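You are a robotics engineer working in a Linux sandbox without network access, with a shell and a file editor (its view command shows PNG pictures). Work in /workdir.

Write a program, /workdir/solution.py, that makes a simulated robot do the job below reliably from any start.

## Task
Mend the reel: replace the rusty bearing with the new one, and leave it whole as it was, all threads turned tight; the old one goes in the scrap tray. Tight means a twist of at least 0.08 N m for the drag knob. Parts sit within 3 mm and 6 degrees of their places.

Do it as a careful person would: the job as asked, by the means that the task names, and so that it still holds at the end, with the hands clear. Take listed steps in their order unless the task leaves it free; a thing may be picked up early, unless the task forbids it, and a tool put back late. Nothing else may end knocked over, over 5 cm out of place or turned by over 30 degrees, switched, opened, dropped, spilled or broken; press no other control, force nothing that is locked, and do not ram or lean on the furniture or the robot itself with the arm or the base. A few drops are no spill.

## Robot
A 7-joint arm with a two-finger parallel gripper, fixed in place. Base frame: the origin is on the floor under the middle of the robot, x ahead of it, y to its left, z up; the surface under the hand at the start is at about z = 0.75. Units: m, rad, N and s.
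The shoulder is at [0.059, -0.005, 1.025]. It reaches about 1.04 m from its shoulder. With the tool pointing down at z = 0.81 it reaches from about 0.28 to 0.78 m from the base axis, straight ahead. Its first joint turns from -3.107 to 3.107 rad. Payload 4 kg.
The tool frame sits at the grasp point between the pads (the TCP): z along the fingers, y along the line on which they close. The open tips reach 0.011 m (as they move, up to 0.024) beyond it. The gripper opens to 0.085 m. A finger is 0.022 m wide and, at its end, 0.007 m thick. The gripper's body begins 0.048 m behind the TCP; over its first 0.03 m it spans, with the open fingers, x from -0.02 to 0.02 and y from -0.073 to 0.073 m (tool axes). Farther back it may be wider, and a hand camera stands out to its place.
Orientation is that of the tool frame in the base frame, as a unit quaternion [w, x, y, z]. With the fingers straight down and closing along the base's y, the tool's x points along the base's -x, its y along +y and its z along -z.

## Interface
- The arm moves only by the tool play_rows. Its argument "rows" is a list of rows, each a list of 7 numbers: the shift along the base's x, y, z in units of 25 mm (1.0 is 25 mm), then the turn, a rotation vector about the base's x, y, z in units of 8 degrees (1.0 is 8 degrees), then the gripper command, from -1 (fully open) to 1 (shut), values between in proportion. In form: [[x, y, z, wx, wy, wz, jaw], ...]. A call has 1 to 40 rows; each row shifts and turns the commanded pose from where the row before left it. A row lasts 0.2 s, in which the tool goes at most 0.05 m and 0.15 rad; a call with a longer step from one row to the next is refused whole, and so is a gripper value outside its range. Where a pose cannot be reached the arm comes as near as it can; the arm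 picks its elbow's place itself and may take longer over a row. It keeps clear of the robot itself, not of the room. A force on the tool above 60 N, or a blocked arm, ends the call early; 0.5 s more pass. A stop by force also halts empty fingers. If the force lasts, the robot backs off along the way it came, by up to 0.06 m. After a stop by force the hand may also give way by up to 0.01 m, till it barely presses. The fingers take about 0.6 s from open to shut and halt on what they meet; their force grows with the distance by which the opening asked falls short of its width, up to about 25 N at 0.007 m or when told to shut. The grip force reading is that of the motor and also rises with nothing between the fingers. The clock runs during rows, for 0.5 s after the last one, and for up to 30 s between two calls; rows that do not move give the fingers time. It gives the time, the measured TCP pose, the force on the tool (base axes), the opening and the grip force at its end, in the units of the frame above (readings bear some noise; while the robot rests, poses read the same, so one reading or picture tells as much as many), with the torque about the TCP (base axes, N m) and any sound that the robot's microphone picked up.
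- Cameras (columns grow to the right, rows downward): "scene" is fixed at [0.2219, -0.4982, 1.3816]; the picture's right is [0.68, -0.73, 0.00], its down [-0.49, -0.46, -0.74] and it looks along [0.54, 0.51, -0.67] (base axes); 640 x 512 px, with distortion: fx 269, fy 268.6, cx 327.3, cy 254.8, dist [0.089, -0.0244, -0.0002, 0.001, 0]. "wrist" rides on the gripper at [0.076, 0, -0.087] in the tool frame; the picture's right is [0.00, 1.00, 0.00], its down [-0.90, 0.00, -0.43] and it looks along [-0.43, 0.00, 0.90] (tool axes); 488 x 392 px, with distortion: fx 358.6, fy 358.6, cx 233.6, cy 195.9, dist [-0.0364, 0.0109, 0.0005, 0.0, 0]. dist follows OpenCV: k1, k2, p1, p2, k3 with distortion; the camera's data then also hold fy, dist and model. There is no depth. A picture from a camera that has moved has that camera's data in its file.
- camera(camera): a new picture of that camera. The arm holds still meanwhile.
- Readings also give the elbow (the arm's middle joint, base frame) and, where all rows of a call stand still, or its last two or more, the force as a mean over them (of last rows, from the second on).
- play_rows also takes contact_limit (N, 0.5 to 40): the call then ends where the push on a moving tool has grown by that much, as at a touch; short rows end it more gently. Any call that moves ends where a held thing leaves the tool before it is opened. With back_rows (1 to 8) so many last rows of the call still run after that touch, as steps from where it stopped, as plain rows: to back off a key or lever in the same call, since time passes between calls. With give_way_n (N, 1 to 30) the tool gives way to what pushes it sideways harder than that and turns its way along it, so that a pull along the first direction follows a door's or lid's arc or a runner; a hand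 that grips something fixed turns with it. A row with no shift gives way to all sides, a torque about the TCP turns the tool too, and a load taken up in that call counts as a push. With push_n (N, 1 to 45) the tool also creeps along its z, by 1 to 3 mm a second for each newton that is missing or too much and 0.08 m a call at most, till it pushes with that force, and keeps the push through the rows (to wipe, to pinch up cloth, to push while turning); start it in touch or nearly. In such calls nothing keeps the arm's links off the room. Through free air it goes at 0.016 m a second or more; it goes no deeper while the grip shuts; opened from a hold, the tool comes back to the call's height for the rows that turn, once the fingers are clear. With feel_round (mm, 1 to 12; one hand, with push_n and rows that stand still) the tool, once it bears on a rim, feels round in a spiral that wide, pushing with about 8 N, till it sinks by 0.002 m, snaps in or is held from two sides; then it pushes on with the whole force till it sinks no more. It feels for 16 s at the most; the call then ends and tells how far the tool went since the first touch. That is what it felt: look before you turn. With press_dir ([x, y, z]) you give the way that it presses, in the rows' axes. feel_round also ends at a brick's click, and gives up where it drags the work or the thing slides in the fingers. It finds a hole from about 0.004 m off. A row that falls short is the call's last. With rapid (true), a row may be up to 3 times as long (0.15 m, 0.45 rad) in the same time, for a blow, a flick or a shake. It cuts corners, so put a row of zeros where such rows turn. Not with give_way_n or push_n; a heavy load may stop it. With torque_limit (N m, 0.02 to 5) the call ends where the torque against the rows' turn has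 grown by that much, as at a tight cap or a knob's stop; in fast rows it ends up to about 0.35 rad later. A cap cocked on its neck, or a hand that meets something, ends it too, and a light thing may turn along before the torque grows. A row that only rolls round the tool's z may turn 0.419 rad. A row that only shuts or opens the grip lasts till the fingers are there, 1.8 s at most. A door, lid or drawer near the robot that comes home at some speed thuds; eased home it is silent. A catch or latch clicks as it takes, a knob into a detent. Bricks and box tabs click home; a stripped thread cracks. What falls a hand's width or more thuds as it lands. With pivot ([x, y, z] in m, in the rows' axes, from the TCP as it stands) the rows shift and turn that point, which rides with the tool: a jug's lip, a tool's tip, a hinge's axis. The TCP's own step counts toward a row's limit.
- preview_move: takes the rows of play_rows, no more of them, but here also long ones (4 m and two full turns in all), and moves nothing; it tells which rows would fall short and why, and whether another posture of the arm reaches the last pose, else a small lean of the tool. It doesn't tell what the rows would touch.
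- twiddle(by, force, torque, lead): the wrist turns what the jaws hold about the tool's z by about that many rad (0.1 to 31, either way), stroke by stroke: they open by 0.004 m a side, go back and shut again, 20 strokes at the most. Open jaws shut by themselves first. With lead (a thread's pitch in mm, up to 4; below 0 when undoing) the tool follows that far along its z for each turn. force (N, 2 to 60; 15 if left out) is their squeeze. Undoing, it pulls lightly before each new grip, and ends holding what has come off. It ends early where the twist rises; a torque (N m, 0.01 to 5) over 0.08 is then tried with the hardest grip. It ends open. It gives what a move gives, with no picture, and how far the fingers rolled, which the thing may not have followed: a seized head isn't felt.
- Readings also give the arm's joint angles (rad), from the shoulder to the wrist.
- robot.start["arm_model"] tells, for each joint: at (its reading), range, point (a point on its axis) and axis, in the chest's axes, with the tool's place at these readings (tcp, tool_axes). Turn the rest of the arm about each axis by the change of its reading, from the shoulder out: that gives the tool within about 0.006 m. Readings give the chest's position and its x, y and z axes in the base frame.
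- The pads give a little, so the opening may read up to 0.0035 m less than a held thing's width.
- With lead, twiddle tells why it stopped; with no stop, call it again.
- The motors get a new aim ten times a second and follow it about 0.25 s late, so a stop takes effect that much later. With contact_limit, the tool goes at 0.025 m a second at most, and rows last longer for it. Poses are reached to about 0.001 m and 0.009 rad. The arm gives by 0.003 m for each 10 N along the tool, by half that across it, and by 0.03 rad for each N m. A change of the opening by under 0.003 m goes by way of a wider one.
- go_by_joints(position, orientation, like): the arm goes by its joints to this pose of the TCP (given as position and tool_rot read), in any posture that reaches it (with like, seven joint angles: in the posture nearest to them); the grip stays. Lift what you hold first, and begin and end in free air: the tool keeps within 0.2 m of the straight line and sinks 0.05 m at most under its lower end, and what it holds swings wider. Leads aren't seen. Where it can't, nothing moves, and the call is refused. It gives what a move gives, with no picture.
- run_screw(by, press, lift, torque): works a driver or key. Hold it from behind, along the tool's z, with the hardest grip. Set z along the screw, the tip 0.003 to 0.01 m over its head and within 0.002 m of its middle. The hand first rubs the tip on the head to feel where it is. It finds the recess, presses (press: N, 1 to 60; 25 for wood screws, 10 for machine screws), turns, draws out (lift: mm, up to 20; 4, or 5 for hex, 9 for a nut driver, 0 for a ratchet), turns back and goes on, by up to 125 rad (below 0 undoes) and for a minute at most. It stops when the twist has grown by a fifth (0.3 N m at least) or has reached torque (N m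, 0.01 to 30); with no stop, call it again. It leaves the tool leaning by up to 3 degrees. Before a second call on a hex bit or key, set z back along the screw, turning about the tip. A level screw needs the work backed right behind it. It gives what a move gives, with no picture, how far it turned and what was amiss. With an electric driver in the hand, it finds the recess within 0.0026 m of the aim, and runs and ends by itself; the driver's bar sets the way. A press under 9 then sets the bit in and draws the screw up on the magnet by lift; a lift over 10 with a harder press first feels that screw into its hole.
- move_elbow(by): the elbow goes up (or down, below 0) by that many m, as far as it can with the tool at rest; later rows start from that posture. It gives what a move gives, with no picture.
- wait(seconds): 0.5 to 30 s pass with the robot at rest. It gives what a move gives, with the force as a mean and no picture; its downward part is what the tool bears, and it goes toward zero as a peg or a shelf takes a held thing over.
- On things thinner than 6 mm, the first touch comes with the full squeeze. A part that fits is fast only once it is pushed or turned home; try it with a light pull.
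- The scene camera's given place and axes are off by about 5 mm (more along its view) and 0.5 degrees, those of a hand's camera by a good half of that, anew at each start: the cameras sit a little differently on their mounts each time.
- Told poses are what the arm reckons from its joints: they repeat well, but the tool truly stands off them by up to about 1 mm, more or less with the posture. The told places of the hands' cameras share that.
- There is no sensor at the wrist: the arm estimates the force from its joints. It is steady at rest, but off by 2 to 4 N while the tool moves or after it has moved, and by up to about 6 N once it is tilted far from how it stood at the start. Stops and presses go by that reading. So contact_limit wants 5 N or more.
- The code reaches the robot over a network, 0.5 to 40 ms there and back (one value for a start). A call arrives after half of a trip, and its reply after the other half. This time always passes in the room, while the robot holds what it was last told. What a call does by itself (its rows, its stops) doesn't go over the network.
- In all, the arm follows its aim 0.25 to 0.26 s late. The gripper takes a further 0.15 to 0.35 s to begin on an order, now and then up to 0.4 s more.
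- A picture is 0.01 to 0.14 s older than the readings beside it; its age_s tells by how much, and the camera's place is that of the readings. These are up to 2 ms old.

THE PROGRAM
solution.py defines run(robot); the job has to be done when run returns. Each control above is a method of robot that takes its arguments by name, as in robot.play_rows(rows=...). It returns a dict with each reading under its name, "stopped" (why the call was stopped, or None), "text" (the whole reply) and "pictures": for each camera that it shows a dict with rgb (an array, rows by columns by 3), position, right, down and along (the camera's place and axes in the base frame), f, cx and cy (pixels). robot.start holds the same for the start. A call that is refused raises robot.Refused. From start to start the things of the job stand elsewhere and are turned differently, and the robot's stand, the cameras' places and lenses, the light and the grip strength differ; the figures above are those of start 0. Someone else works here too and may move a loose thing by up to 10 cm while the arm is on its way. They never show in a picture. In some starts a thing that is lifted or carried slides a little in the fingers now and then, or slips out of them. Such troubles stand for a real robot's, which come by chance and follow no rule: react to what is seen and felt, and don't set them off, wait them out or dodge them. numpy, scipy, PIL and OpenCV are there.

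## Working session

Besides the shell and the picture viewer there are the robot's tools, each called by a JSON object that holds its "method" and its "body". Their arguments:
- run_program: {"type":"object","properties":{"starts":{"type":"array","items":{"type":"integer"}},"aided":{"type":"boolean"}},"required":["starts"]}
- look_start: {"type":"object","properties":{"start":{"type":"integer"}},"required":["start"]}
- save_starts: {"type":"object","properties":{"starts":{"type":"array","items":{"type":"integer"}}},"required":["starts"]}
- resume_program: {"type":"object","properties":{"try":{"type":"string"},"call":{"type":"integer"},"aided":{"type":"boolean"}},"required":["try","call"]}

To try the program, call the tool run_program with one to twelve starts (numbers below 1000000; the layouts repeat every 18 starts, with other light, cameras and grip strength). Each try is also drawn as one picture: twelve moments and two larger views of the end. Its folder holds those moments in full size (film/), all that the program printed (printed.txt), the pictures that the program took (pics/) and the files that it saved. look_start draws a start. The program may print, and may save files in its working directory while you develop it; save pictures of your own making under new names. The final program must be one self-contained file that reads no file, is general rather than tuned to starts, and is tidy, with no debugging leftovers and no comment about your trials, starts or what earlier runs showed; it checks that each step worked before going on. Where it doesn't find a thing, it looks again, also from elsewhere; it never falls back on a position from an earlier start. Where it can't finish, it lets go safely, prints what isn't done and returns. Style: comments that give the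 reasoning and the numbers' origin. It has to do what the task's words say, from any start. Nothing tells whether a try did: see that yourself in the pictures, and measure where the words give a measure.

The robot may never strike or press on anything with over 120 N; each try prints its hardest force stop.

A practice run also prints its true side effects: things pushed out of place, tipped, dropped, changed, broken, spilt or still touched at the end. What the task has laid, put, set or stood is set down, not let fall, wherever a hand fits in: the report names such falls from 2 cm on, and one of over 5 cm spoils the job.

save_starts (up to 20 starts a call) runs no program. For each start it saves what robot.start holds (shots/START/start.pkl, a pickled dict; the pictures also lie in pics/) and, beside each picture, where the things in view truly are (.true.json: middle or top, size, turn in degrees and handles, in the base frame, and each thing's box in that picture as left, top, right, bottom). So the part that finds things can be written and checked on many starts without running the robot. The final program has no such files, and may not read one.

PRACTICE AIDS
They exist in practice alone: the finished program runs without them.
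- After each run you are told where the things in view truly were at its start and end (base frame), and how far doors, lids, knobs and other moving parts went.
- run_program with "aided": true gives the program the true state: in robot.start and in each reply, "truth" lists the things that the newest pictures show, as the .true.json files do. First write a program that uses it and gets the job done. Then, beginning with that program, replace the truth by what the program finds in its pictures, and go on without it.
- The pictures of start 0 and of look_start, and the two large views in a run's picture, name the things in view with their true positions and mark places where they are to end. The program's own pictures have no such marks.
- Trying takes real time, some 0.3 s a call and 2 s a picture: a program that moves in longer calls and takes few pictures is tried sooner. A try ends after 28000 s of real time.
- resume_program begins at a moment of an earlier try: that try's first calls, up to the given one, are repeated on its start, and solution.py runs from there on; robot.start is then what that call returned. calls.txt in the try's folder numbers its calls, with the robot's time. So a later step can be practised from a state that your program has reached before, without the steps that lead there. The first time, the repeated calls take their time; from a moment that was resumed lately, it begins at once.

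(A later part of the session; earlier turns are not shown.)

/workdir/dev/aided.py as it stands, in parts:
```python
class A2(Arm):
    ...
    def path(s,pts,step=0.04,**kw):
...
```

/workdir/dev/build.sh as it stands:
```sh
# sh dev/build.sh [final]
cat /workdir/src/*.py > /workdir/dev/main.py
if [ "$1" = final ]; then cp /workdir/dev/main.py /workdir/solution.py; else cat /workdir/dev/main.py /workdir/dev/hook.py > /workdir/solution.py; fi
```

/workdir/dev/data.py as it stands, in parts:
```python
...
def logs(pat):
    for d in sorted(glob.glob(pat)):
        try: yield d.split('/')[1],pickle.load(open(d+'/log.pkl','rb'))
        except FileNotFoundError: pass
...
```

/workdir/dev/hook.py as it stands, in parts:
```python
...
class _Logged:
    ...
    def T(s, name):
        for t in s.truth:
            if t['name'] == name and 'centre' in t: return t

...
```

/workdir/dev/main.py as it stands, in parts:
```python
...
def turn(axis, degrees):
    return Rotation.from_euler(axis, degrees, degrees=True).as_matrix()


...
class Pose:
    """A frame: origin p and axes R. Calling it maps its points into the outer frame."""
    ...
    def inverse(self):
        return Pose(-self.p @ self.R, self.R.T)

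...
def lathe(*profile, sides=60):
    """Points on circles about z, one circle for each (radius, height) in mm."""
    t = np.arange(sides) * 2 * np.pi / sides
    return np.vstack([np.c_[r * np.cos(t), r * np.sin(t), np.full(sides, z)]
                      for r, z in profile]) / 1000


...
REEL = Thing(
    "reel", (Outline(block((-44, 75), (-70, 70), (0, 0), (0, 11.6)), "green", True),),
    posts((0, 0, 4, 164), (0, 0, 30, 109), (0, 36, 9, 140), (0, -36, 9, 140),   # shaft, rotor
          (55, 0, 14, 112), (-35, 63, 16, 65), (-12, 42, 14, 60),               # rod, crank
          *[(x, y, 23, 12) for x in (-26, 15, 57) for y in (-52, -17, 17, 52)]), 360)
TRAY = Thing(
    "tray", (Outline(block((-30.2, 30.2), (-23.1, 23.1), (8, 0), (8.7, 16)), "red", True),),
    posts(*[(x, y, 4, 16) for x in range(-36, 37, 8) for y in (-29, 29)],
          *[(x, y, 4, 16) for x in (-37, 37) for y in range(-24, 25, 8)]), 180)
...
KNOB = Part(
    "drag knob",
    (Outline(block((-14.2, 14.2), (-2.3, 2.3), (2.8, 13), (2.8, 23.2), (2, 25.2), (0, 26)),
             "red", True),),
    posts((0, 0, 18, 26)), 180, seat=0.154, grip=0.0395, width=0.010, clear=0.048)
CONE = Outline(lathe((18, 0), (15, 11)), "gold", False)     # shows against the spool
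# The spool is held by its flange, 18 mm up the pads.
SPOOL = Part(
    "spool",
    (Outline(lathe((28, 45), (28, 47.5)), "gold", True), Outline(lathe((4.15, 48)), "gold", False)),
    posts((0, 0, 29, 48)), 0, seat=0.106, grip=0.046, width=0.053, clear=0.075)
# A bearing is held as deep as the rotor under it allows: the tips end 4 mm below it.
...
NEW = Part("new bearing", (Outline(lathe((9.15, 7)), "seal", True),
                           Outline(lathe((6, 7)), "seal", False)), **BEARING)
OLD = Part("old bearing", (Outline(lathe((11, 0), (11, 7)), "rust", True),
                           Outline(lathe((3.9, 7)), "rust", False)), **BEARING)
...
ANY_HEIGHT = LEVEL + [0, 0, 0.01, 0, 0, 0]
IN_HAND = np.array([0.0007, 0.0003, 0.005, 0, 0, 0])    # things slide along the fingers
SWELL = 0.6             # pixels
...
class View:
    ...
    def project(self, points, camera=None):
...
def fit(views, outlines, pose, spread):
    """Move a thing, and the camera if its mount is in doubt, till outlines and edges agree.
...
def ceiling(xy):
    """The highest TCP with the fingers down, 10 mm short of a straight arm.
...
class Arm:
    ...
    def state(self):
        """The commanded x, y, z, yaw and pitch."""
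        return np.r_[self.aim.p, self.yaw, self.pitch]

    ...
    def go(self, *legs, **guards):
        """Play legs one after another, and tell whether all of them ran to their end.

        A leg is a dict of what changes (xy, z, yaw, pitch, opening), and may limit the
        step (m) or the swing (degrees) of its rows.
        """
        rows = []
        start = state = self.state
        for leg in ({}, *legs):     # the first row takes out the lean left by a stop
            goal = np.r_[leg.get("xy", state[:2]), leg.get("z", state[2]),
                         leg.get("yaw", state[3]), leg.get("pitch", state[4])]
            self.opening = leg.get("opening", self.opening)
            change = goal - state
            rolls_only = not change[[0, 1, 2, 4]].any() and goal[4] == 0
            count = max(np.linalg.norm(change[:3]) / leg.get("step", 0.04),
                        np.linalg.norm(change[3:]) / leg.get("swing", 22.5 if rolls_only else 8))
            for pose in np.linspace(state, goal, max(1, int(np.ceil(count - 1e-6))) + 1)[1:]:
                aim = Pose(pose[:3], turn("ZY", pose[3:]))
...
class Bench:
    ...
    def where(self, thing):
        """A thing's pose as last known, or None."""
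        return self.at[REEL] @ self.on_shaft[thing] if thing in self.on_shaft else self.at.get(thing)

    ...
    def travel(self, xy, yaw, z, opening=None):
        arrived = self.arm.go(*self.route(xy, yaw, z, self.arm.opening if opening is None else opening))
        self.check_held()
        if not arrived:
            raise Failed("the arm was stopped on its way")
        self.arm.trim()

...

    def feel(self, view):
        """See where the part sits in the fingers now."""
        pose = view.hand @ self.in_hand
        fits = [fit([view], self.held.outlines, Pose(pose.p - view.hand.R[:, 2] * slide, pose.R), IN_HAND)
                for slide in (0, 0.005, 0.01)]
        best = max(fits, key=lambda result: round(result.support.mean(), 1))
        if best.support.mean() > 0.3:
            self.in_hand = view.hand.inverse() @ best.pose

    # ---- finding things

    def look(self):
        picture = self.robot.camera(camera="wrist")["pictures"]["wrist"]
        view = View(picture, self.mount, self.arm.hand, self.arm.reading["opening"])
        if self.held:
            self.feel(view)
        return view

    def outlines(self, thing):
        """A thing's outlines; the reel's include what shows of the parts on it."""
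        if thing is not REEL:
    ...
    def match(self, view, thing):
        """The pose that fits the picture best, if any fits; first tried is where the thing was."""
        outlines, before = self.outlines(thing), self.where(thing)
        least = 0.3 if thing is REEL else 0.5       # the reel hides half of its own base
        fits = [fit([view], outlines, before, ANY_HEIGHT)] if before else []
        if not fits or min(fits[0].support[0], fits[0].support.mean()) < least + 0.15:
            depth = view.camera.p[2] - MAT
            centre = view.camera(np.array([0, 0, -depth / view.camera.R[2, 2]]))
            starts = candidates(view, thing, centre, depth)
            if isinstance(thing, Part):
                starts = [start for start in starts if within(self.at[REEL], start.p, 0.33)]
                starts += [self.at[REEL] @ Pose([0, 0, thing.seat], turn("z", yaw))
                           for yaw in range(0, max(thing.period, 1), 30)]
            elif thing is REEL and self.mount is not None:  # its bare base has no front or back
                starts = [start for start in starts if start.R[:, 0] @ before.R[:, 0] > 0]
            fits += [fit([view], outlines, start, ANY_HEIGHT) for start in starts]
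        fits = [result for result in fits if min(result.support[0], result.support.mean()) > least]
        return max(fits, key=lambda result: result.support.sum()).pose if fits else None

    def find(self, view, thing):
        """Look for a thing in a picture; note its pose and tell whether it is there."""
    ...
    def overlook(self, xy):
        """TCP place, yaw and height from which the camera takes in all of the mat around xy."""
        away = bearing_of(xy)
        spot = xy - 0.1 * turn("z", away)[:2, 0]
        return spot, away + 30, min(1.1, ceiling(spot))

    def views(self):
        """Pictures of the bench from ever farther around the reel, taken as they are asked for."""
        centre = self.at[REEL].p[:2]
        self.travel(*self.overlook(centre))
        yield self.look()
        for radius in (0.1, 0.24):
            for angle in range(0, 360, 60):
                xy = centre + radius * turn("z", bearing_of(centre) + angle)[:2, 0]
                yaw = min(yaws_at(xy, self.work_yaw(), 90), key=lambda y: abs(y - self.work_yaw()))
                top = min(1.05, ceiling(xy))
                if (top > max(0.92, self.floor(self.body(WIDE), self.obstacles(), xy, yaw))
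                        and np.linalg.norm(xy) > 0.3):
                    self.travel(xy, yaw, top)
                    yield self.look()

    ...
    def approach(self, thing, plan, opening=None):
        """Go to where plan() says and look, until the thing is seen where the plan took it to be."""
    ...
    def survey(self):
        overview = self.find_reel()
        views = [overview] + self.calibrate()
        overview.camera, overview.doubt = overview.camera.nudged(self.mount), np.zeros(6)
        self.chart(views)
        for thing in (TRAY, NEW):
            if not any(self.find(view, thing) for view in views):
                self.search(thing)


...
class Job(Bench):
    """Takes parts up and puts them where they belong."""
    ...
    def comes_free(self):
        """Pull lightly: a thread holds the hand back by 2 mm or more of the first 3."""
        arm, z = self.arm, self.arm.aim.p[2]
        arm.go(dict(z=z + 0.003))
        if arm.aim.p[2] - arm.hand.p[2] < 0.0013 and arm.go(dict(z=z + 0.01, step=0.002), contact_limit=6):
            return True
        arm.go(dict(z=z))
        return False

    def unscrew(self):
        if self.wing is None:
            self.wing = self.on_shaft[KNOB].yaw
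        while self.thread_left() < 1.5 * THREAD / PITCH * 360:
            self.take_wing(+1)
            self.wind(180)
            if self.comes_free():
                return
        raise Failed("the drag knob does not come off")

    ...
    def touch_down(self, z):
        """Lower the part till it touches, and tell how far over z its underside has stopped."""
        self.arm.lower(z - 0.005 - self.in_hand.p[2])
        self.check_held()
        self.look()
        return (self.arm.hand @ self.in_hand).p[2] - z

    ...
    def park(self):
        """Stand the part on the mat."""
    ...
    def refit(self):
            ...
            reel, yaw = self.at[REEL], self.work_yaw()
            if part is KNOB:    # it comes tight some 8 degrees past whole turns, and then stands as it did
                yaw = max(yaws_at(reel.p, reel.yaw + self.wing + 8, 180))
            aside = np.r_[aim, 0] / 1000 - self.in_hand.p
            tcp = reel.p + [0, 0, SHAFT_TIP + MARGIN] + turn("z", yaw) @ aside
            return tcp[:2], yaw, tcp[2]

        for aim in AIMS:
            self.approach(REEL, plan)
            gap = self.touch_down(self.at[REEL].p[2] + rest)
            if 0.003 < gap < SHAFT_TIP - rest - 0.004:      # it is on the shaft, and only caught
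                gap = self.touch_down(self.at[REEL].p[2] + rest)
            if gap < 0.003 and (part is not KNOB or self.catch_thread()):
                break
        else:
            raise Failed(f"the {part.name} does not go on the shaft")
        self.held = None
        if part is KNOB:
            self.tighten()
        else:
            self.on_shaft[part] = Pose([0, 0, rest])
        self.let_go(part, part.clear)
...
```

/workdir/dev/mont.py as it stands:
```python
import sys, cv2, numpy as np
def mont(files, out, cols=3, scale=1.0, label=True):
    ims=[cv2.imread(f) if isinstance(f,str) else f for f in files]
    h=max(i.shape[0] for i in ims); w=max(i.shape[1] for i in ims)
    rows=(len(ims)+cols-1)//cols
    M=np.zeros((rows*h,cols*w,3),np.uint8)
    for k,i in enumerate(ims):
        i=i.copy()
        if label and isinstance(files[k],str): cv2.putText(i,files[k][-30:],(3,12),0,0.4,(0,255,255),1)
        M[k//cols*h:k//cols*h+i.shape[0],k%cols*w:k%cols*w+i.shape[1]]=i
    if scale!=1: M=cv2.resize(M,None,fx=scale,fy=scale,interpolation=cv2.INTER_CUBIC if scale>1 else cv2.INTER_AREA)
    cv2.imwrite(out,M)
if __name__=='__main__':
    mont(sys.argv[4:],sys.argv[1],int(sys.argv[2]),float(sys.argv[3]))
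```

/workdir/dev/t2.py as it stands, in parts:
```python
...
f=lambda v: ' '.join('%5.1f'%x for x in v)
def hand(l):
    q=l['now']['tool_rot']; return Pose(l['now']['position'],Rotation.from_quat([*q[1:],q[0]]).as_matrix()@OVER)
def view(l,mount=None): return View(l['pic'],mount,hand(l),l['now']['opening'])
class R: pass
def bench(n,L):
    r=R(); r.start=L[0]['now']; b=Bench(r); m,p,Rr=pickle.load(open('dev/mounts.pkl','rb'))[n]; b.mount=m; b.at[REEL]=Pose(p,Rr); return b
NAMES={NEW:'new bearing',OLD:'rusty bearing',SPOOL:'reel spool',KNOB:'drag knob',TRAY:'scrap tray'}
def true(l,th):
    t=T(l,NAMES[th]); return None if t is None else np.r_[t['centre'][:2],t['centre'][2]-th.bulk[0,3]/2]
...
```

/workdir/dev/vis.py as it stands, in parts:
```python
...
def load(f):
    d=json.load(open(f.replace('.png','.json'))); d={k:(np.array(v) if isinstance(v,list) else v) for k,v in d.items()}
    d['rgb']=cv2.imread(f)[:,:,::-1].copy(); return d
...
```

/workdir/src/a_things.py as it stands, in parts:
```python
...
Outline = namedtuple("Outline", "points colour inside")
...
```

View /workdir/runs/014_start0/film.png

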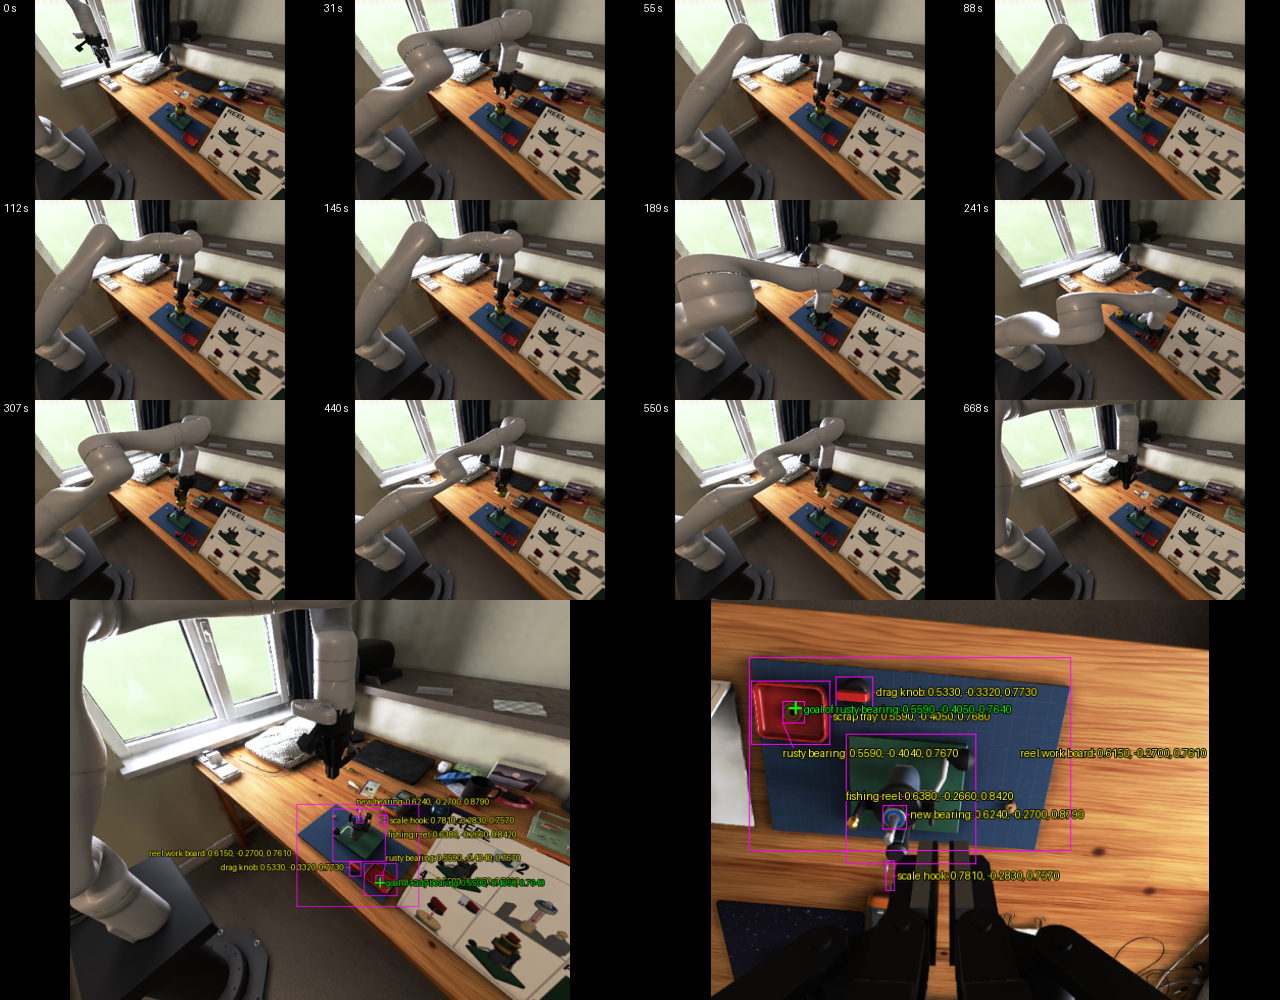

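```bash
cd /workdir && cat > dev/show.py <<'EOF'
import sys; sys.path.insert(0,'dev')
import pickle,cv2,numpy as np
from mont import mont
L=pickle.load(open('runs/%s/log.pkl'%sys.argv[1],'rb')); ims=[]
for i in eval(sys.argv[2]):
    l=L[i]; im=cv2.cvtColor(l['pic']['rgb'],cv2.COLOR_RGB2BGR).copy(); cv2.putText(im,str(i)+' '+l['tag'][-34:],(3,18),0,.6,(0,255,255),2); ims.append(im)
mont(ims,'dev/m1.png',int(sys.argv[3]) if len(sys.argv)>3 else 4,float(sys.argv[4]) if len(sys.argv)>4 else .7)
EOF
python3 dev/show.py 014_start0 "[26,27,30,31,35,36,40,45]"; python3 -c "
import pickle,numpy as np
L=pickle.load(open('runs/014_start0/log.pkl','rb'))
for i,l in enumerate(L[:32]): print(i,l['tag'][:30],l['now']['position'],l['now']['elbow'],np.round(np.degrees(l['now']['joint angles'])))
"; grep "take_wing\|wind play\|close_on\|comes_free" runs/014_start0/trace.txt | cut -c1-150 | sed -n '1,14p;62,80p'
```

```text
0 survey [0.4308, 0.161, 1.1151] [0.1761, -0.023, 1.4289] [ -8.  17. -44.  79.  12.  89. 145.]
1 survey [0.5384, -0.2254, 1.0998] [0.2882, -0.0379, 1.3761] [  -8.   33.   37.   56.  -19.   96. -137.]
2 survey/calibrate [0.6277, -0.2731, 0.9856] [0.3701, -0.09, 1.2949] [ -15.   50.   32.   44.  -23.   90. -124.]
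3 survey/calibrate [0.6277, -0.273, 0.9852] [0.3191, -0.2068, 1.284] [-37.  52. -37.  42.  29.  91. -57.]
4 survey/calibrate [0.6276, -0.2732, 0.9851] [0.3171, -0.2321, 1.2641] [-41.  56. -53.  42.  41.  95.  28.]
5 survey/calibrate [0.6276, -0.2728, 0.9848] [0.318, -0.252, 1.2419] [-43.  60. -67.  42.  53.  99. 114.]
6 move:drag/fetch:drag/reach_for [0.6242, -0.2704, 1.0138] [0.3181, -0.2228, 1.2712] [-39.  55. -53.  38.  41.  99.  10.]
7 move:drag/fetch:drag/reach_for [0.6245, -0.2702, 1.0139] [0.317, -0.2411, 1.255] [-42.  58. -66.  38.  52. 101.  96.]
8 move:drag/park [0.533, -0.3328, 0.8744] [0.232, -0.297, 1.2691] [-59.  55. -52.  70.  43.  74.  98.]
9 move:drag/park/touch_down [0.5326, -0.3328, 0.7981] [0.2449, -0.315, 1.2341] [-58.  61. -50.  74.  47.  66.  95.]
10 move:drag/park/let_go:drag [0.5324, -0.3329, 0.8586] [0.234, -0.3009, 1.2619] [-59.  56. -52.  71.  43.  72.  98.]
11 move:spool/fetch:spool/reach_f [0.6242, -0.2695, 0.9718] [0.312, -0.234, 1.268] [-41.  55. -51.  45.  40.  92.  98.]
12 move:spool/park [0.5609, -0.1493, 0.8408] [0.2911, -0.2309, 1.2902] [-44.  52. -50.  86.  43.  63.  74.]
13 move:spool/park/touch_down [0.5606, -0.1487, 0.8065] [0.303, -0.2382, 1.273] [-43.  54. -49.  88.  45.  59.  72.]
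14 move:spool/park/let_go:spool [0.5604, -0.1494, 0.8662] [0.282, -0.2282, 1.3001] [-44.  50. -52.  85.  41.  66.  75.]
15 move:old/fetch:old/reach_for:o [0.6236, -0.2698, 0.9557] [0.3109, -0.238, 1.265] [-42.  56. -51.  48.  40.  89.  97.]
16 move:old/scrap/approach:tray [0.5606, -0.4058, 0.8996] [0.2648, -0.3018, 1.2331] [-55.  61. -50.  48.  43.  85. 110.]
17 move:old/scrap/touch_down [0.5588, -0.404, 0.7881] [0.2681, -0.3258, 1.1911] [-56.  67. -47.  57.  46.  72. 106.]
18 move:old/scrap/let_go:old [0.558, -0.4035, 0.8485] [0.2621, -0.3138, 1.2199] [-56.  63. -49.  54.  43.  78. 108.]
19 move:new/fetch:new/reach_for:n [0.6642, -0.1343, 0.8408] [0.367, -0.197, 1.2348] [-31.  61. -47.  61.  42.  74.  79.]
20 move:new/fetch:new/reach_for:n [0.6593, -0.1357, 0.7883] [0.3751, -0.2031, 1.2151] [-32.  64. -45.  65.  43.  67.  78.]
21 move:new/refit/approach:reel [0.6236, -0.2702, 0.9622] [0.311, -0.2329, 1.269] [-41.  55. -49.  47.  38.  90.  98.]
22 move:new/refit/touch_down [0.624, -0.2704, 0.896] [0.3132, -0.25, 1.2499] [-43.  58. -49.  55.  41.  81.  95.]
23 move:new/refit/let_go:new [0.624, -0.2699, 0.9559] [0.311, -0.2349, 1.2681] [-42.  55. -49.  48.  39.  89.  98.]
24 move:spool/fetch:spool/reach_f [0.5613, -0.1479, 0.8659] [0.284, -0.221, 1.304] [-43.  49. -50.  84.  39.  65.  77.]
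25 move:spool/fetch:spool/reach_f [0.5605, -0.1488, 0.8058] [0.3041, -0.2299, 1.2789] [-42.  53. -46.  88.  43.  58.  74.]
26 move:spool/refit/approach:reel [0.6231, -0.27, 0.9839] [0.313, -0.2258, 1.274] [-41.  54. -49.  44.  38.  93.  99.]
27 move:spool/refit/approach:reel [0.5335, -0.2272, 1.0999] [0.2401, -0.115, 1.387] [ -31.   31.  -10.   56.    5.   94. -152.]
28 move:spool/refit/approach:reel [0.7065, -0.2122, 0.9842] [0.4148, -0.144, 1.1991] [-21.  66. -44.  10.  42. 107. 104.]
29 move:spool/refit/approach:reel [0.6156, -0.1702, 1.0498] [0.3049, -0.184, 1.3128] [-35.  47. -54.  48.  37.  98.  88.]
30 move:spool/refit/approach:reel [0.5336, -0.227, 1.0495] [0.2201, -0.2161, 1.349] [-52.  40. -57.  64.  33.  91.  93.]
31 move:spool/refit/approach:reel [0.6251, -0.2722, 0.9981] [0.317, -0.2259, 1.2699] [-40.  55. -52.  40.  40.  96.  99.]
 19  43.8    take_wing play_rows 11  p 624.3 -269.8 953.2 yaw 89.8 q7 -42 F 1.0 -0.5 -0.9 Tz 0.0 o 0.048 
 20  45.4    close_on:drag play_rows 2  p 625.1 -269.7 953.1 yaw 89.8 q7 -42 F 3.2 -0.5 0.5 Tz -0.13 o 0.0099 
 21  48.7    wind play_rows 9  p 624.8 -270.8 953.0 yaw 270.1 q7 95 F 3.2 -1.4 -1.0 Tz -0.05 o 0.0099 
 22  49.6    comes_free play_rows 2  p 624.7 -270.8 953.0 yaw 270.1 q7 95 F 4.1 -0.6 -2.7 Tz -0.06 o 0.0099 
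 23  50.6    comes_free play_rows 2  p 624.7 -270.8 953.0 yaw 270.1 q7 95 F 3.9 -0.3 -0.7 Tz -0.05 o 0.0099 
 23  50.6 comes_free False
 24  54.9    take_wing play_rows 11  p 624.9 -269.5 953.9 yaw 90.0 q7 -44 F -0.4 -0.4 -0.8 Tz -0.06 o 0.048 
 25  56.6    close_on:drag play_rows 2  p 624.9 -269.8 953.9 yaw 90.2 q7 -44 F 2.3 -0.4 0.2 Tz 0.0 o 0.0099 
 26  59.9    wind play_rows 9  p 624.6 -270.6 953.8 yaw 270.2 q7 95 F 2.7 -1.0 -0.5 Tz -0.07 o 0.0099 
 27  61.0    comes_free play_rows 2  p 624.5 -270.5 953.8 yaw 270.4 q7 95 F 3.7 -2.4 -4.8 Tz -0.1 o 0.0099 
 28  62.0    comes_free play_rows 2  p 624.5 -270.5 953.8 yaw 270.4 q7 95 F 2.8 -2.0 -1.0 Tz -0.09 o 0.0099 
 28  62.0 comes_free False
 29  66.0    take_wing play_rows 11  p 625.1 -269.7 954.6 yaw 89.8 q7 -44 F -0.8 -0.4 -0.2 Tz -0.11 o 0.048 
 30  67.4    close_on:drag play_rows 2  p 624.8 -270.0 954.3 yaw 89.9 q7 -43 F 0.8 -0.2 0.0 Tz -0.12 o 0.0099 
 70 156.1    close_on:drag play_rows 2  p 624.7 -269.9 958.6 yaw 90.2 q7 -45 F 0.6 -0.9 -0.3 Tz -0.04 o 0.0099 
 71 159.4    wind play_rows 9  p 624.2 -270.5 958.6 yaw 269.9 q7 97 F 0.0 0.4 0.1 Tz -0.06 o 0.0099 
 72 160.4    comes_free play_rows 2  p 624.2 -270.5 958.6 yaw 269.8 q7 97 F 0.5 0.6 -5.7 Tz -0.04 o 0.0099 
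 73 161.3    comes_free play_rows 2  p 624.2 -270.5 958.6 yaw 269.8 q7 97 F -0.3 0.8 -0.2 Tz -0.05 o 0.0099 
 73 161.3 comes_free False
 74 165.8    take_wing play_rows 11  p 624.7 -269.5 958.4 yaw 90.0 q7 -45 F 0.4 0.3 -1.6 Tz -0.12 o 0.048 
 75 167.5    close_on:drag play_rows 2  p 624.6 -270.2 959.4 yaw 89.8 q7 -45 F 1.0 0.0 -1.2 Tz -0.03 o 0.0099 
 76 170.9    wind play_rows 9  p 624.3 -270.1 959.3 yaw 270.2 q7 97 F 0.5 0.4 -0.9 Tz -0.01 o 0.0099 
 77 171.8    comes_free play_rows 2  p 624.3 -270.1 959.4 yaw 270.2 q7 97 F 0.8 -0.1 -5.8 Tz -0.01 o 0.0099 
 78 172.8    comes_free play_rows 2  p 624.3 -270.1 959.3 yaw 270.2 q7 97 F 0.0 0.6 -0.5 Tz 0.0 o 0.0099 
 78 172.8 comes_free False
 79 177.2    take_wing play_rows 11  p 623.8 -269.3 959.4 yaw 89.9 q7 -45 F 0.2 1.3 -1.5 Tz -0.03 o 0.048 
 80 178.8    close_on:drag play_rows 2  p 624.9 -269.7 959.3 yaw 90.2 q7 -45 F 1.5 0.4 -1.5 Tz -0.07 o 0.0099 
 81 182.2    wind play_rows 9  p 624.3 -270.1 959.4 yaw 270.0 q7 97 F 0.1 0.6 -0.3 Tz -0.1 o 0.0099 
 82 183.1    comes_free play_rows 2  p 623.9 -270.2 962.4 yaw 269.8 q7 97 F -0.1 0.2 -0.1 Tz 0.06 o 0.0099 
 83 184.7    comes_free play_rows 5 {'contact_limit': 6} p 624.5 -270.1 969.9 yaw 270.0 q7 97 F 0.6 -0.3 -1.5 Tz -0.17 o 0.0099 
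 83 184.7 comes_free True
 95 206.7    close_on:spool play_rows 2  p 624.0 -270.3 912.3 yaw 269.9 q7 95 F 1.0 0.9 0.2 Tz -0.1 o 0.0528 
107 227.9    close_on:old play_rows 2  p 623.9 -270.2 896.5 yaw 270.0 q7 95 F 1.6 0.3 0.6 Tz -0.05 o 0.0209 
```

View /workdir/dev/m1.png

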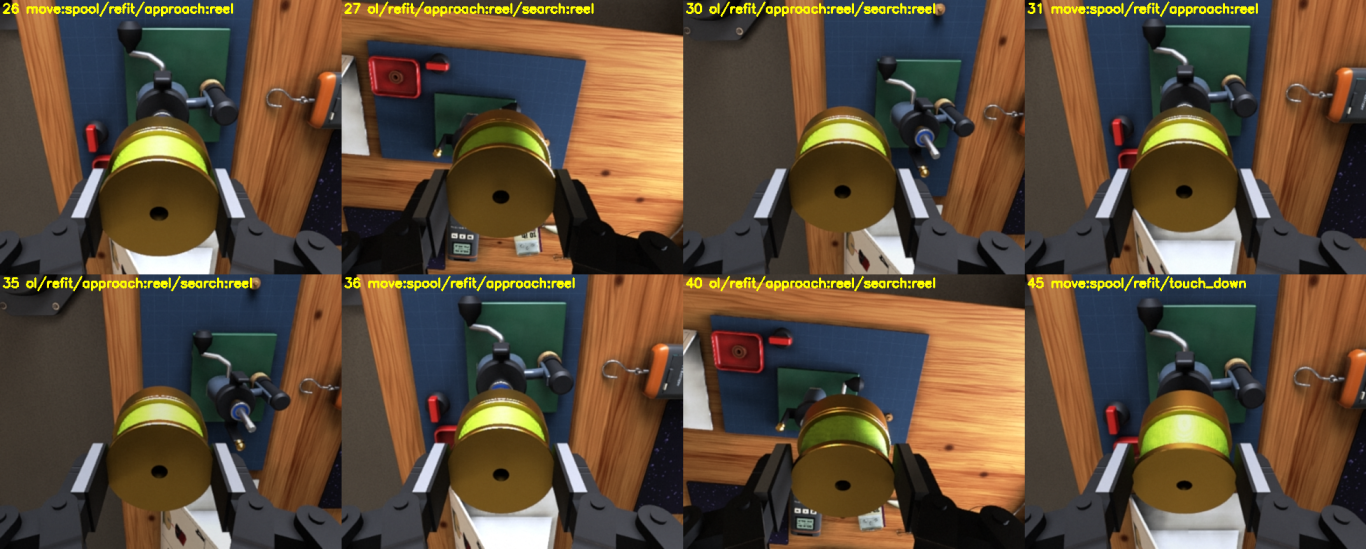

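```bash
cd /workdir && cat > dev/lg.py <<'EOF'
import sys,time; sys.path.insert(0,'dev')
from t2 import *
TH={t.name:t for t in (REEL,TRAY,KNOB,SPOOL,NEW,OLD)}
def load(run): return pickle.load(open('runs/%s/log.pkl'%run,'rb'))
def job(l):
    r=R(); r.start=l['now']; b=Job(r); s=l['state']; b.mount=s['mount']; b.at={TH[k]:Pose(*v) for k,v in s['at'].items()}; b.on_shaft={TH[k]:Pose(*v) for k,v in s['on'].items()}
    b.held=s['held'] and TH[s['held']]; b.in_hand=s['in_hand'] and Pose(*s['in_hand']); b.tall=s['tall']; b.mat=s['mat'] and Pose(*s['mat'])
    return b,view(l,b.mount)
def draw(v,pts,im,s=1,c=(0,255,255)):
    for u in v.project(pts): cv2.circle(im,tuple(np.round((u+.5)*s-.5).astype(int).tolist()),1,c,-1)
def big(l,s=1): return cv2.resize(cv2.cvtColor(l['pic']['rgb'],cv2.COLOR_RGB2BGR),None,fx=s,fy=s,interpolation=cv2.INTER_CUBIC)
EOF
python3 - <<'EOF'
import sys; sys.path.insert(0,'/workdir/dev')
from lg import *
L=load('014_start0'); ims=[]
for i in (25,26):
    b,v=job(L[i]); im=big(L[i],4); p=Pose(true(L[i],SPOOL)) if i==26 else b.where(SPOOL)
    for z,c in ((0,(255,0,0)),(10,(255,255,0)),(20,(255,255,255)),(30,(255,0,255)),(47.5,(0,0,255))): draw(v,p(lathe((28,z),sides=120)),im,4,c)
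    ims.append(im[500:1500,500:1400])
mont(ims,'dev/m1.png',2,1)
for i in (26,31,27):
    b,v=job(L[i]); print(fit([v],b.outlines(REEL),b.at[REEL],ANY_HEIGHT).support)
for i in (8,9,12,13,16,17,21,22,26,27,28,31,35,36,37,40,45):
    b,v=job(L[i]); th=b.held; tr=v.hand.inverse()(true(L[i],th)); out=f'{i} {th.name} true {f(tr*1000)} tilt {T(L[i],NAMES[th])["tilt"]}'
    fs=[fit([v],th.outlines,v.hand@Pose([0,0,-th.grip-s]),np.array([0,0.0003,.005,0,0,0])) for s in (0,.005,.01,.015)]
    r=max(fs,key=lambda r:r.support.mean()); out+=f' | tight {f((v.hand.inverse()@r.pose).p*1000)} {np.round(r.support,2)}'
    fs=[fit([v],th.outlines,r.pose@Pose([x,0,0]),np.array([.004,0.0003,.005,0,.15,0])) for x in (0,-.005,.005)]
    r=max(fs,key=lambda r:r.support.mean()); q=v.hand.inverse()@r.pose; out+=f' | loose {f(q.p*1000)} {q.tilt:.0f} {np.round(r.support,2)}'
    print(out)
EOF
```

```text
[0.6 0. ]
[0.59166667 0.        ]
[0.53333333 0.        ]
8 drag knob true  -0.8   0.0 -38.4 tilt 0 | tight   0.0  -0.5 -40.0 [0.59] | loose  -2.4  -0.5 -36.7 1 [0.62]
9 drag knob true  -0.7   0.4 -38.1 tilt 0 | tight   0.0  -0.2 -39.1 [0.75] | loose  -0.1  -0.3 -38.0 3 [0.7]
12 spool true  -0.2   0.0 -46.8 tilt 0 | tight  -0.0  -0.4 -47.4 [0.93 0.5 ] | loose  -0.7  -0.5 -45.8 1 [0.99 0.5 ]
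13 spool true  -0.6   0.4 -46.5 tilt 0 | tight   0.0  -0.4 -47.2 [0.97 0.58] | loose  -0.3  -0.4 -45.9 1 [1.   0.58]
16 old bearing true   0.1  -0.5 -21.1 tilt 2 | tight   0.0  -0.5 -21.8 [1.   0.62] | loose  -1.0  -0.7 -20.4 1 [0.98 0.54]
17 old bearing true  -0.0   0.1 -20.6 tilt 1 | tight   0.0  -0.4 -21.3 [0.98 0.54] | loose   0.5  -0.5 -22.1 1 [0.97 0.54]
21 new bearing true  -0.2   0.4 -19.7 tilt 0 | tight   0.0  -0.1 -19.9 [1. 1.] | loose  -0.3  -0.1 -19.4 0 [1. 1.]
22 new bearing true  -0.3   0.0 -20.5 tilt 0 | tight  -0.0  -0.4 -20.4 [0.81 0.78] | loose  -1.3  -0.4 -18.7 0 [0.81 0.78]
26 spool true  -0.1  -0.0 -46.9 tilt 0 | tight   0.0  -0.3 -47.0 [1.   0.67] | loose  -0.6  -0.3 -45.8 1 [1.   0.67]
27 spool true   0.4   0.0 -57.9 tilt 0 | tight  -0.0   0.5 -58.1 [0.9 1. ] | loose  -0.9   0.6 -56.8 0 [0.89 1.  ]
28 spool true  -0.3  -0.4 -61.2 tilt 0 | tight  -0.0  -0.6 -62.2 [0.94 0.71] | loose  -0.4  -0.7 -60.7 1 [0.91 0.71]
31 spool true  -0.3  -0.0 -61.1 tilt 0 | tight   0.0  -0.4 -62.5 [0.91 0.75] | loose  -1.3  -0.5 -60.5 0 [0.93 0.75]
35 spool true   3.2  -0.4 -61.3 tilt 0 | tight  -0.0  -0.2 -58.2 [0.92 0.75] | loose   1.4  -0.2 -60.1 0 [0.91 0.75]
36 spool true   5.0   0.5 -61.8 tilt 1 | tight   0.0  -0.2 -56.8 [0.49 0.33] | loose   3.2  -0.3 -60.2 0 [0.92 0.67]
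37 spool true   4.6  -0.0 -61.4 tilt 1 | tight   0.0  -0.1 -57.1 [0.51 0.33] | loose   3.2  -0.3 -60.3 1 [0.93 0.67]
40 spool true  10.3   1.0 -62.6 tilt 7 | tight   0.0   0.4 -54.4 [0.47 0.  ] | loose   6.1   0.7 -60.7 6 [0.91 0.83]
45 spool true   8.3   0.4 -61.9 tilt 12 | tight  -0.0   0.0 -56.7 [0.44 0.  ] | loose   2.0  -0.5 -60.4 11 [0.99 0.88]
```

View /workdir/dev/m1.png

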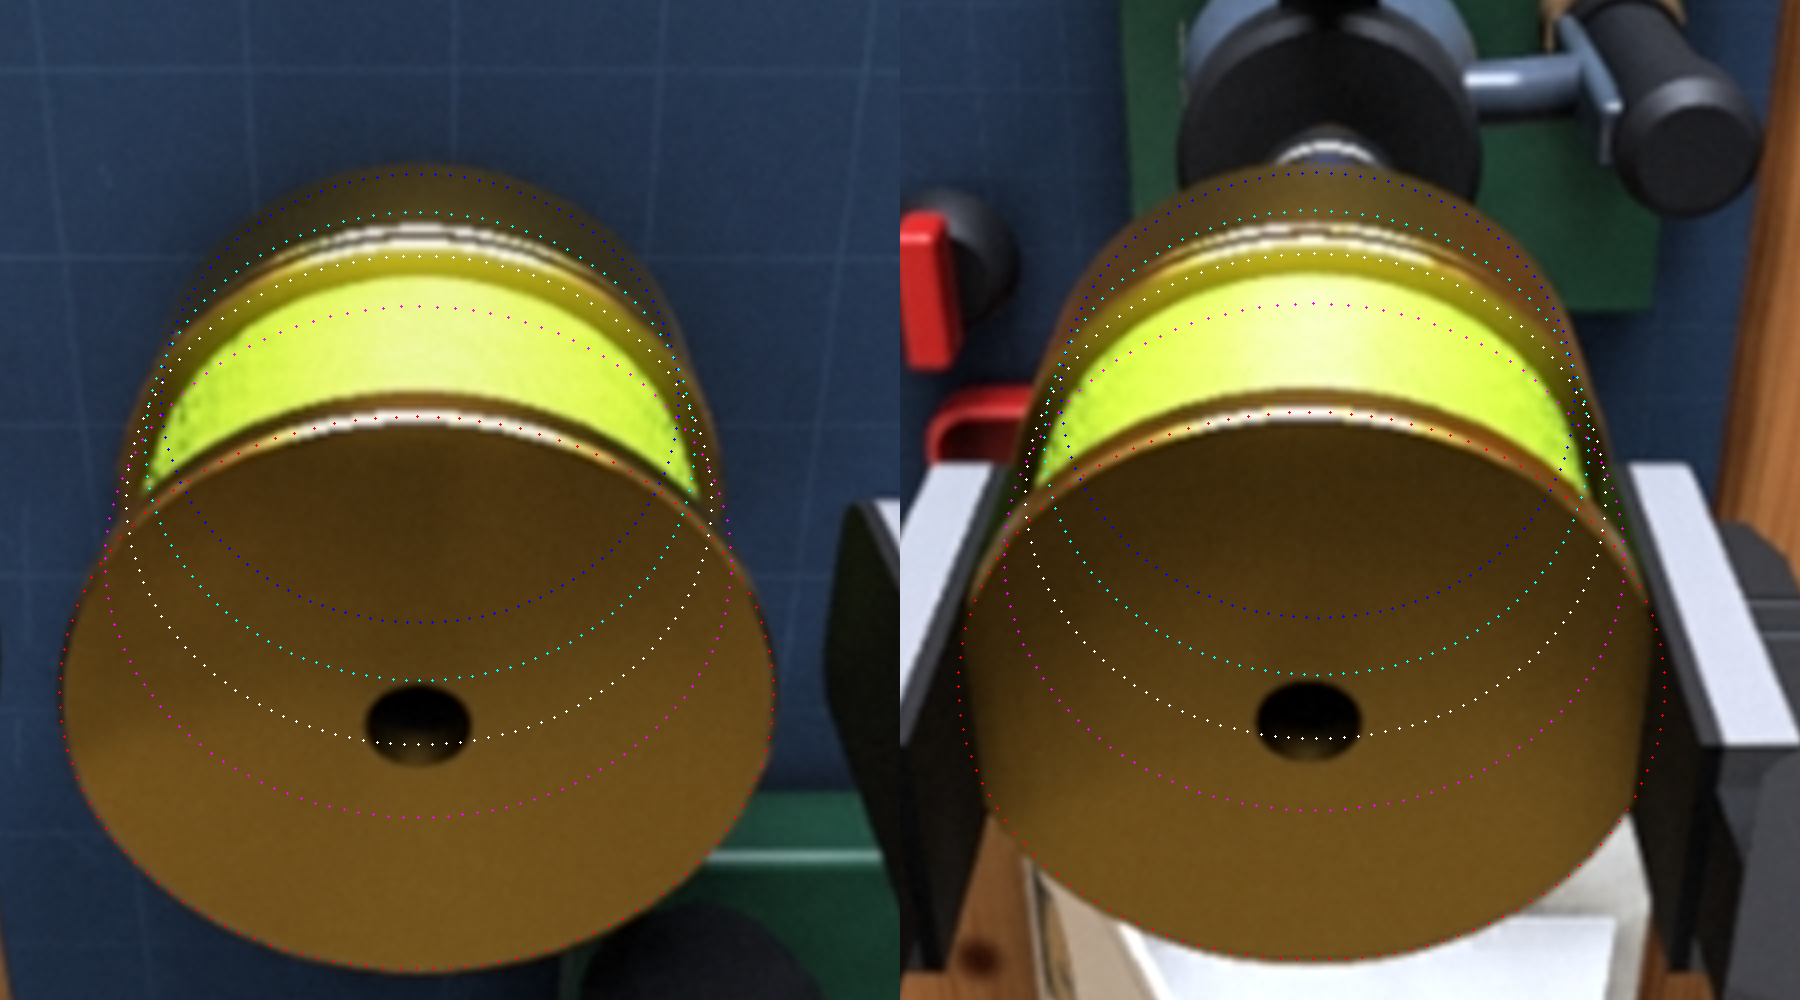

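```bash
cd /workdir && cat > dev/ed.py <<'EOF'
def sub(path, old, new, count=1):
    s=open(path).read()
    assert s.count(old)>=1, (path, old)
    open(path,'w').write(s.replace(old,new,count))
def between(path,a,b,new):
    s=open(path).read(); i=s.index(a); j=s.index(b,i); open(path,'w').write(s[:i]+new+s[j:])
A='/workdir/src/a_things.py'; B='/workdir/src/b_vision.py'; C='/workdir/src/c_hand.py'; D='/workdir/src/d_bench.py'; E='/workdir/src/e_job.py'
EOF
python3 - <<'EOF'
import sys; sys.path.insert(0,'/workdir/dev')
from lg import *
L=load('014_start0')
LL=[(job(L[i])[1],true(L[i],SPOOL)) for i in (12,13,14,24,25,26,27,28,31)]
for n,M in logs('runs/012*'):
    b=bench(n,M); LL+=[(view(l,b.mount),true(l,SPOOL)) for l in M if 'spool' in l['tag'] and true(l,SPOOL) is not None]
for lo in (45,44.5,44,43.5):
  for r in (28,28.2):
    O=(Outline(lathe((r,lo),(r,47.5)),"gold",True),SPOOL.outlines[1])
    e=np.array([v.hand.R.T@(fit([v],O,Pose(t),np.array([.01,.01,.01,0,0,0])).pose.p-t) for v,t in LL])*1000
    print(lo,r,f(e.mean(0)),'|',f(e.std(0)))
EOF
```

```text
45 28  -0.7  -0.3   0.5 |   0.6   0.6   0.5
45 28.2  -0.2  -0.3  -0.2 |   0.6   0.6   0.6
44.5 28  -0.5  -0.3   0.3 |   0.5   0.6   0.4
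44.5 28.2   0.0  -0.3  -0.4 |   0.5   0.6   0.5
44 28  -0.2  -0.3   0.1 |   0.5   0.6   0.4
44 28.2   0.3  -0.3  -0.6 |   0.5   0.6   0.5
43.5 28   0.1  -0.3  -0.1 |   0.5   0.6   0.4
43.5 28.2   0.6  -0.3  -0.8 |   0.5   0.6   0.4
```

```bash
cd /workdir && python3 - <<'EOF'
import sys; sys.path.insert(0,'/workdir/dev')
from ed import *
sub(A,'lathe((28, 45), (28, 47.5))','lathe((28, 43.8), (28, 47.5))')
sub(A,'# The spool is held by its flange, 18 mm up the pads.','# The spool is held by its flange, so far up the pads that the tips end 3 mm over its skirt.')
sub(A,'seat=0.106, grip=0.046','seat=0.106, grip=0.041')
sub(B,'IN_HAND = np.array([0.0007, 0.0003, 0.005, 0, 0, 0])    # things slide along the fingers',
 'SLID = np.array([0, 0.0003, 0.005, 0, 0, 0])\nASKEW = np.array([0.004, 0.0003, 0.005, 0, 0.15, 0])')
between(D,'    def feel(self, view):','    # ---- finding things','''    def feel(self, view):
        """See where the part sits in the fingers now.

        Mostly it slides straight down. The camera can hardly tell that from a shift toward
        itself, so a shift or a tilt is only believed if it fits far better.
        """
        def best(pose, steps, spread):
            return max((fit([view], self.held.outlines, pose @ Pose(step), spread) for step in steps),
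                       key=lambda result: round(result.support.mean(), 1))

        result = best(view.hand @ self.in_hand, [(0, 0, z) for z in (0, -0.005, -0.01)], SLID)
        if result.support.mean() < 0.7:
            askew = best(result.pose, [(x, 0, 0) for x in (0, -0.005, 0.005)], ASKEW)
            if askew.support.mean() > result.support.mean() + 0.2:
                result = askew
        if result.support.mean() > 0.3:
            self.in_hand = view.hand.inverse() @ result.pose
            self.in_hand.p[1] = 0       # the fingers centre it

''')
between(D,'        outlines, before = self.outlines(thing), self.where(thing)','            depth = view','''        def plain(result):      # the reel hides half of its base, and the hand may hide the rest of it
            return result.support[0] - 0.3 if thing is REEL else min(result.support[0], result.support.mean()) - 0.5

        outlines, before = self.outlines(thing), self.where(thing)
        fits = [fit([view], outlines, before, ANY_HEIGHT)] if before else []
        if not fits or plain(fits[0]) < 0.15:
''')
sub(D,'if min(result.support[0], result.support.mean()) > least]','if plain(result) > 0]')
sub(D,'''        centre = self.at[REEL].p[:2]
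        self.travel(*self.overlook(centre))
''','''        centre, here = self.at[REEL].p[:2], self.arm.aim.p[:2]
        self.travel(here, self.arm.yaw, min(1.0, ceiling(here)))
        yield self.look()
        self.travel(*self.overlook(centre))
''')
sub(D,'''        for thing in (TRAY, NEW):
            if not any(self.find(view, thing) for view in views):''','''        for thing in (TRAY, NEW, KNOB):
            if not any(self.find(view, thing) for view in reversed(views)):''')
sub(C,'''        for leg in ({}, *legs):     # the first row takes out the lean left by a stop
''','''        if not np.allclose(self.aim.R, turn("ZY", state[3:]), rtol=0, atol=1e-6):
            legs = ({}, *legs)      # a first row takes out the lean left by a stop
        for leg in legs:
''')
between(E,'        arm.go(dict(z=z + 0.003))','    def unscrew','''        arm.go(dict(z=z + 0.003))
        return arm.aim.p[2] - arm.hand.p[2] < 0.0013 and arm.go(dict(z=z + 0.01, step=0.002), contact_limit=6)

''')
sub(E,'''            self.approach(REEL, plan)
            gap = self.touch_down(self.at[REEL].p[2] + rest)
''','''            self.approach(REEL, plan)
            if self.in_hand.tilt > 4:       # it would jam: stand it down and grip it anew
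                self.park()
                raise Slipped
            gap = self.touch_down(self.at[REEL].p[2] + rest)
''')
EOF
sh dev/build.sh; grep -n "^ *13[0-7] " runs/014_start0/calls.txt | cut -c1-150; head -3 runs/014_start0/calls.txt | cut -c1-200
```

```text
130:130 270.4 s play_rows
131:131 270.5 s camera
132:132 271.9 s play_rows
133:133 275.6 s play_rows
134:134 275.7 s camera
135:135 277.6 s play_rows
136:136 279.1 s play_rows
137:137 282.1 s play_rows
1 0.1 s camera
2 15.3 s go_by_joints
3 15.3 s camera
```

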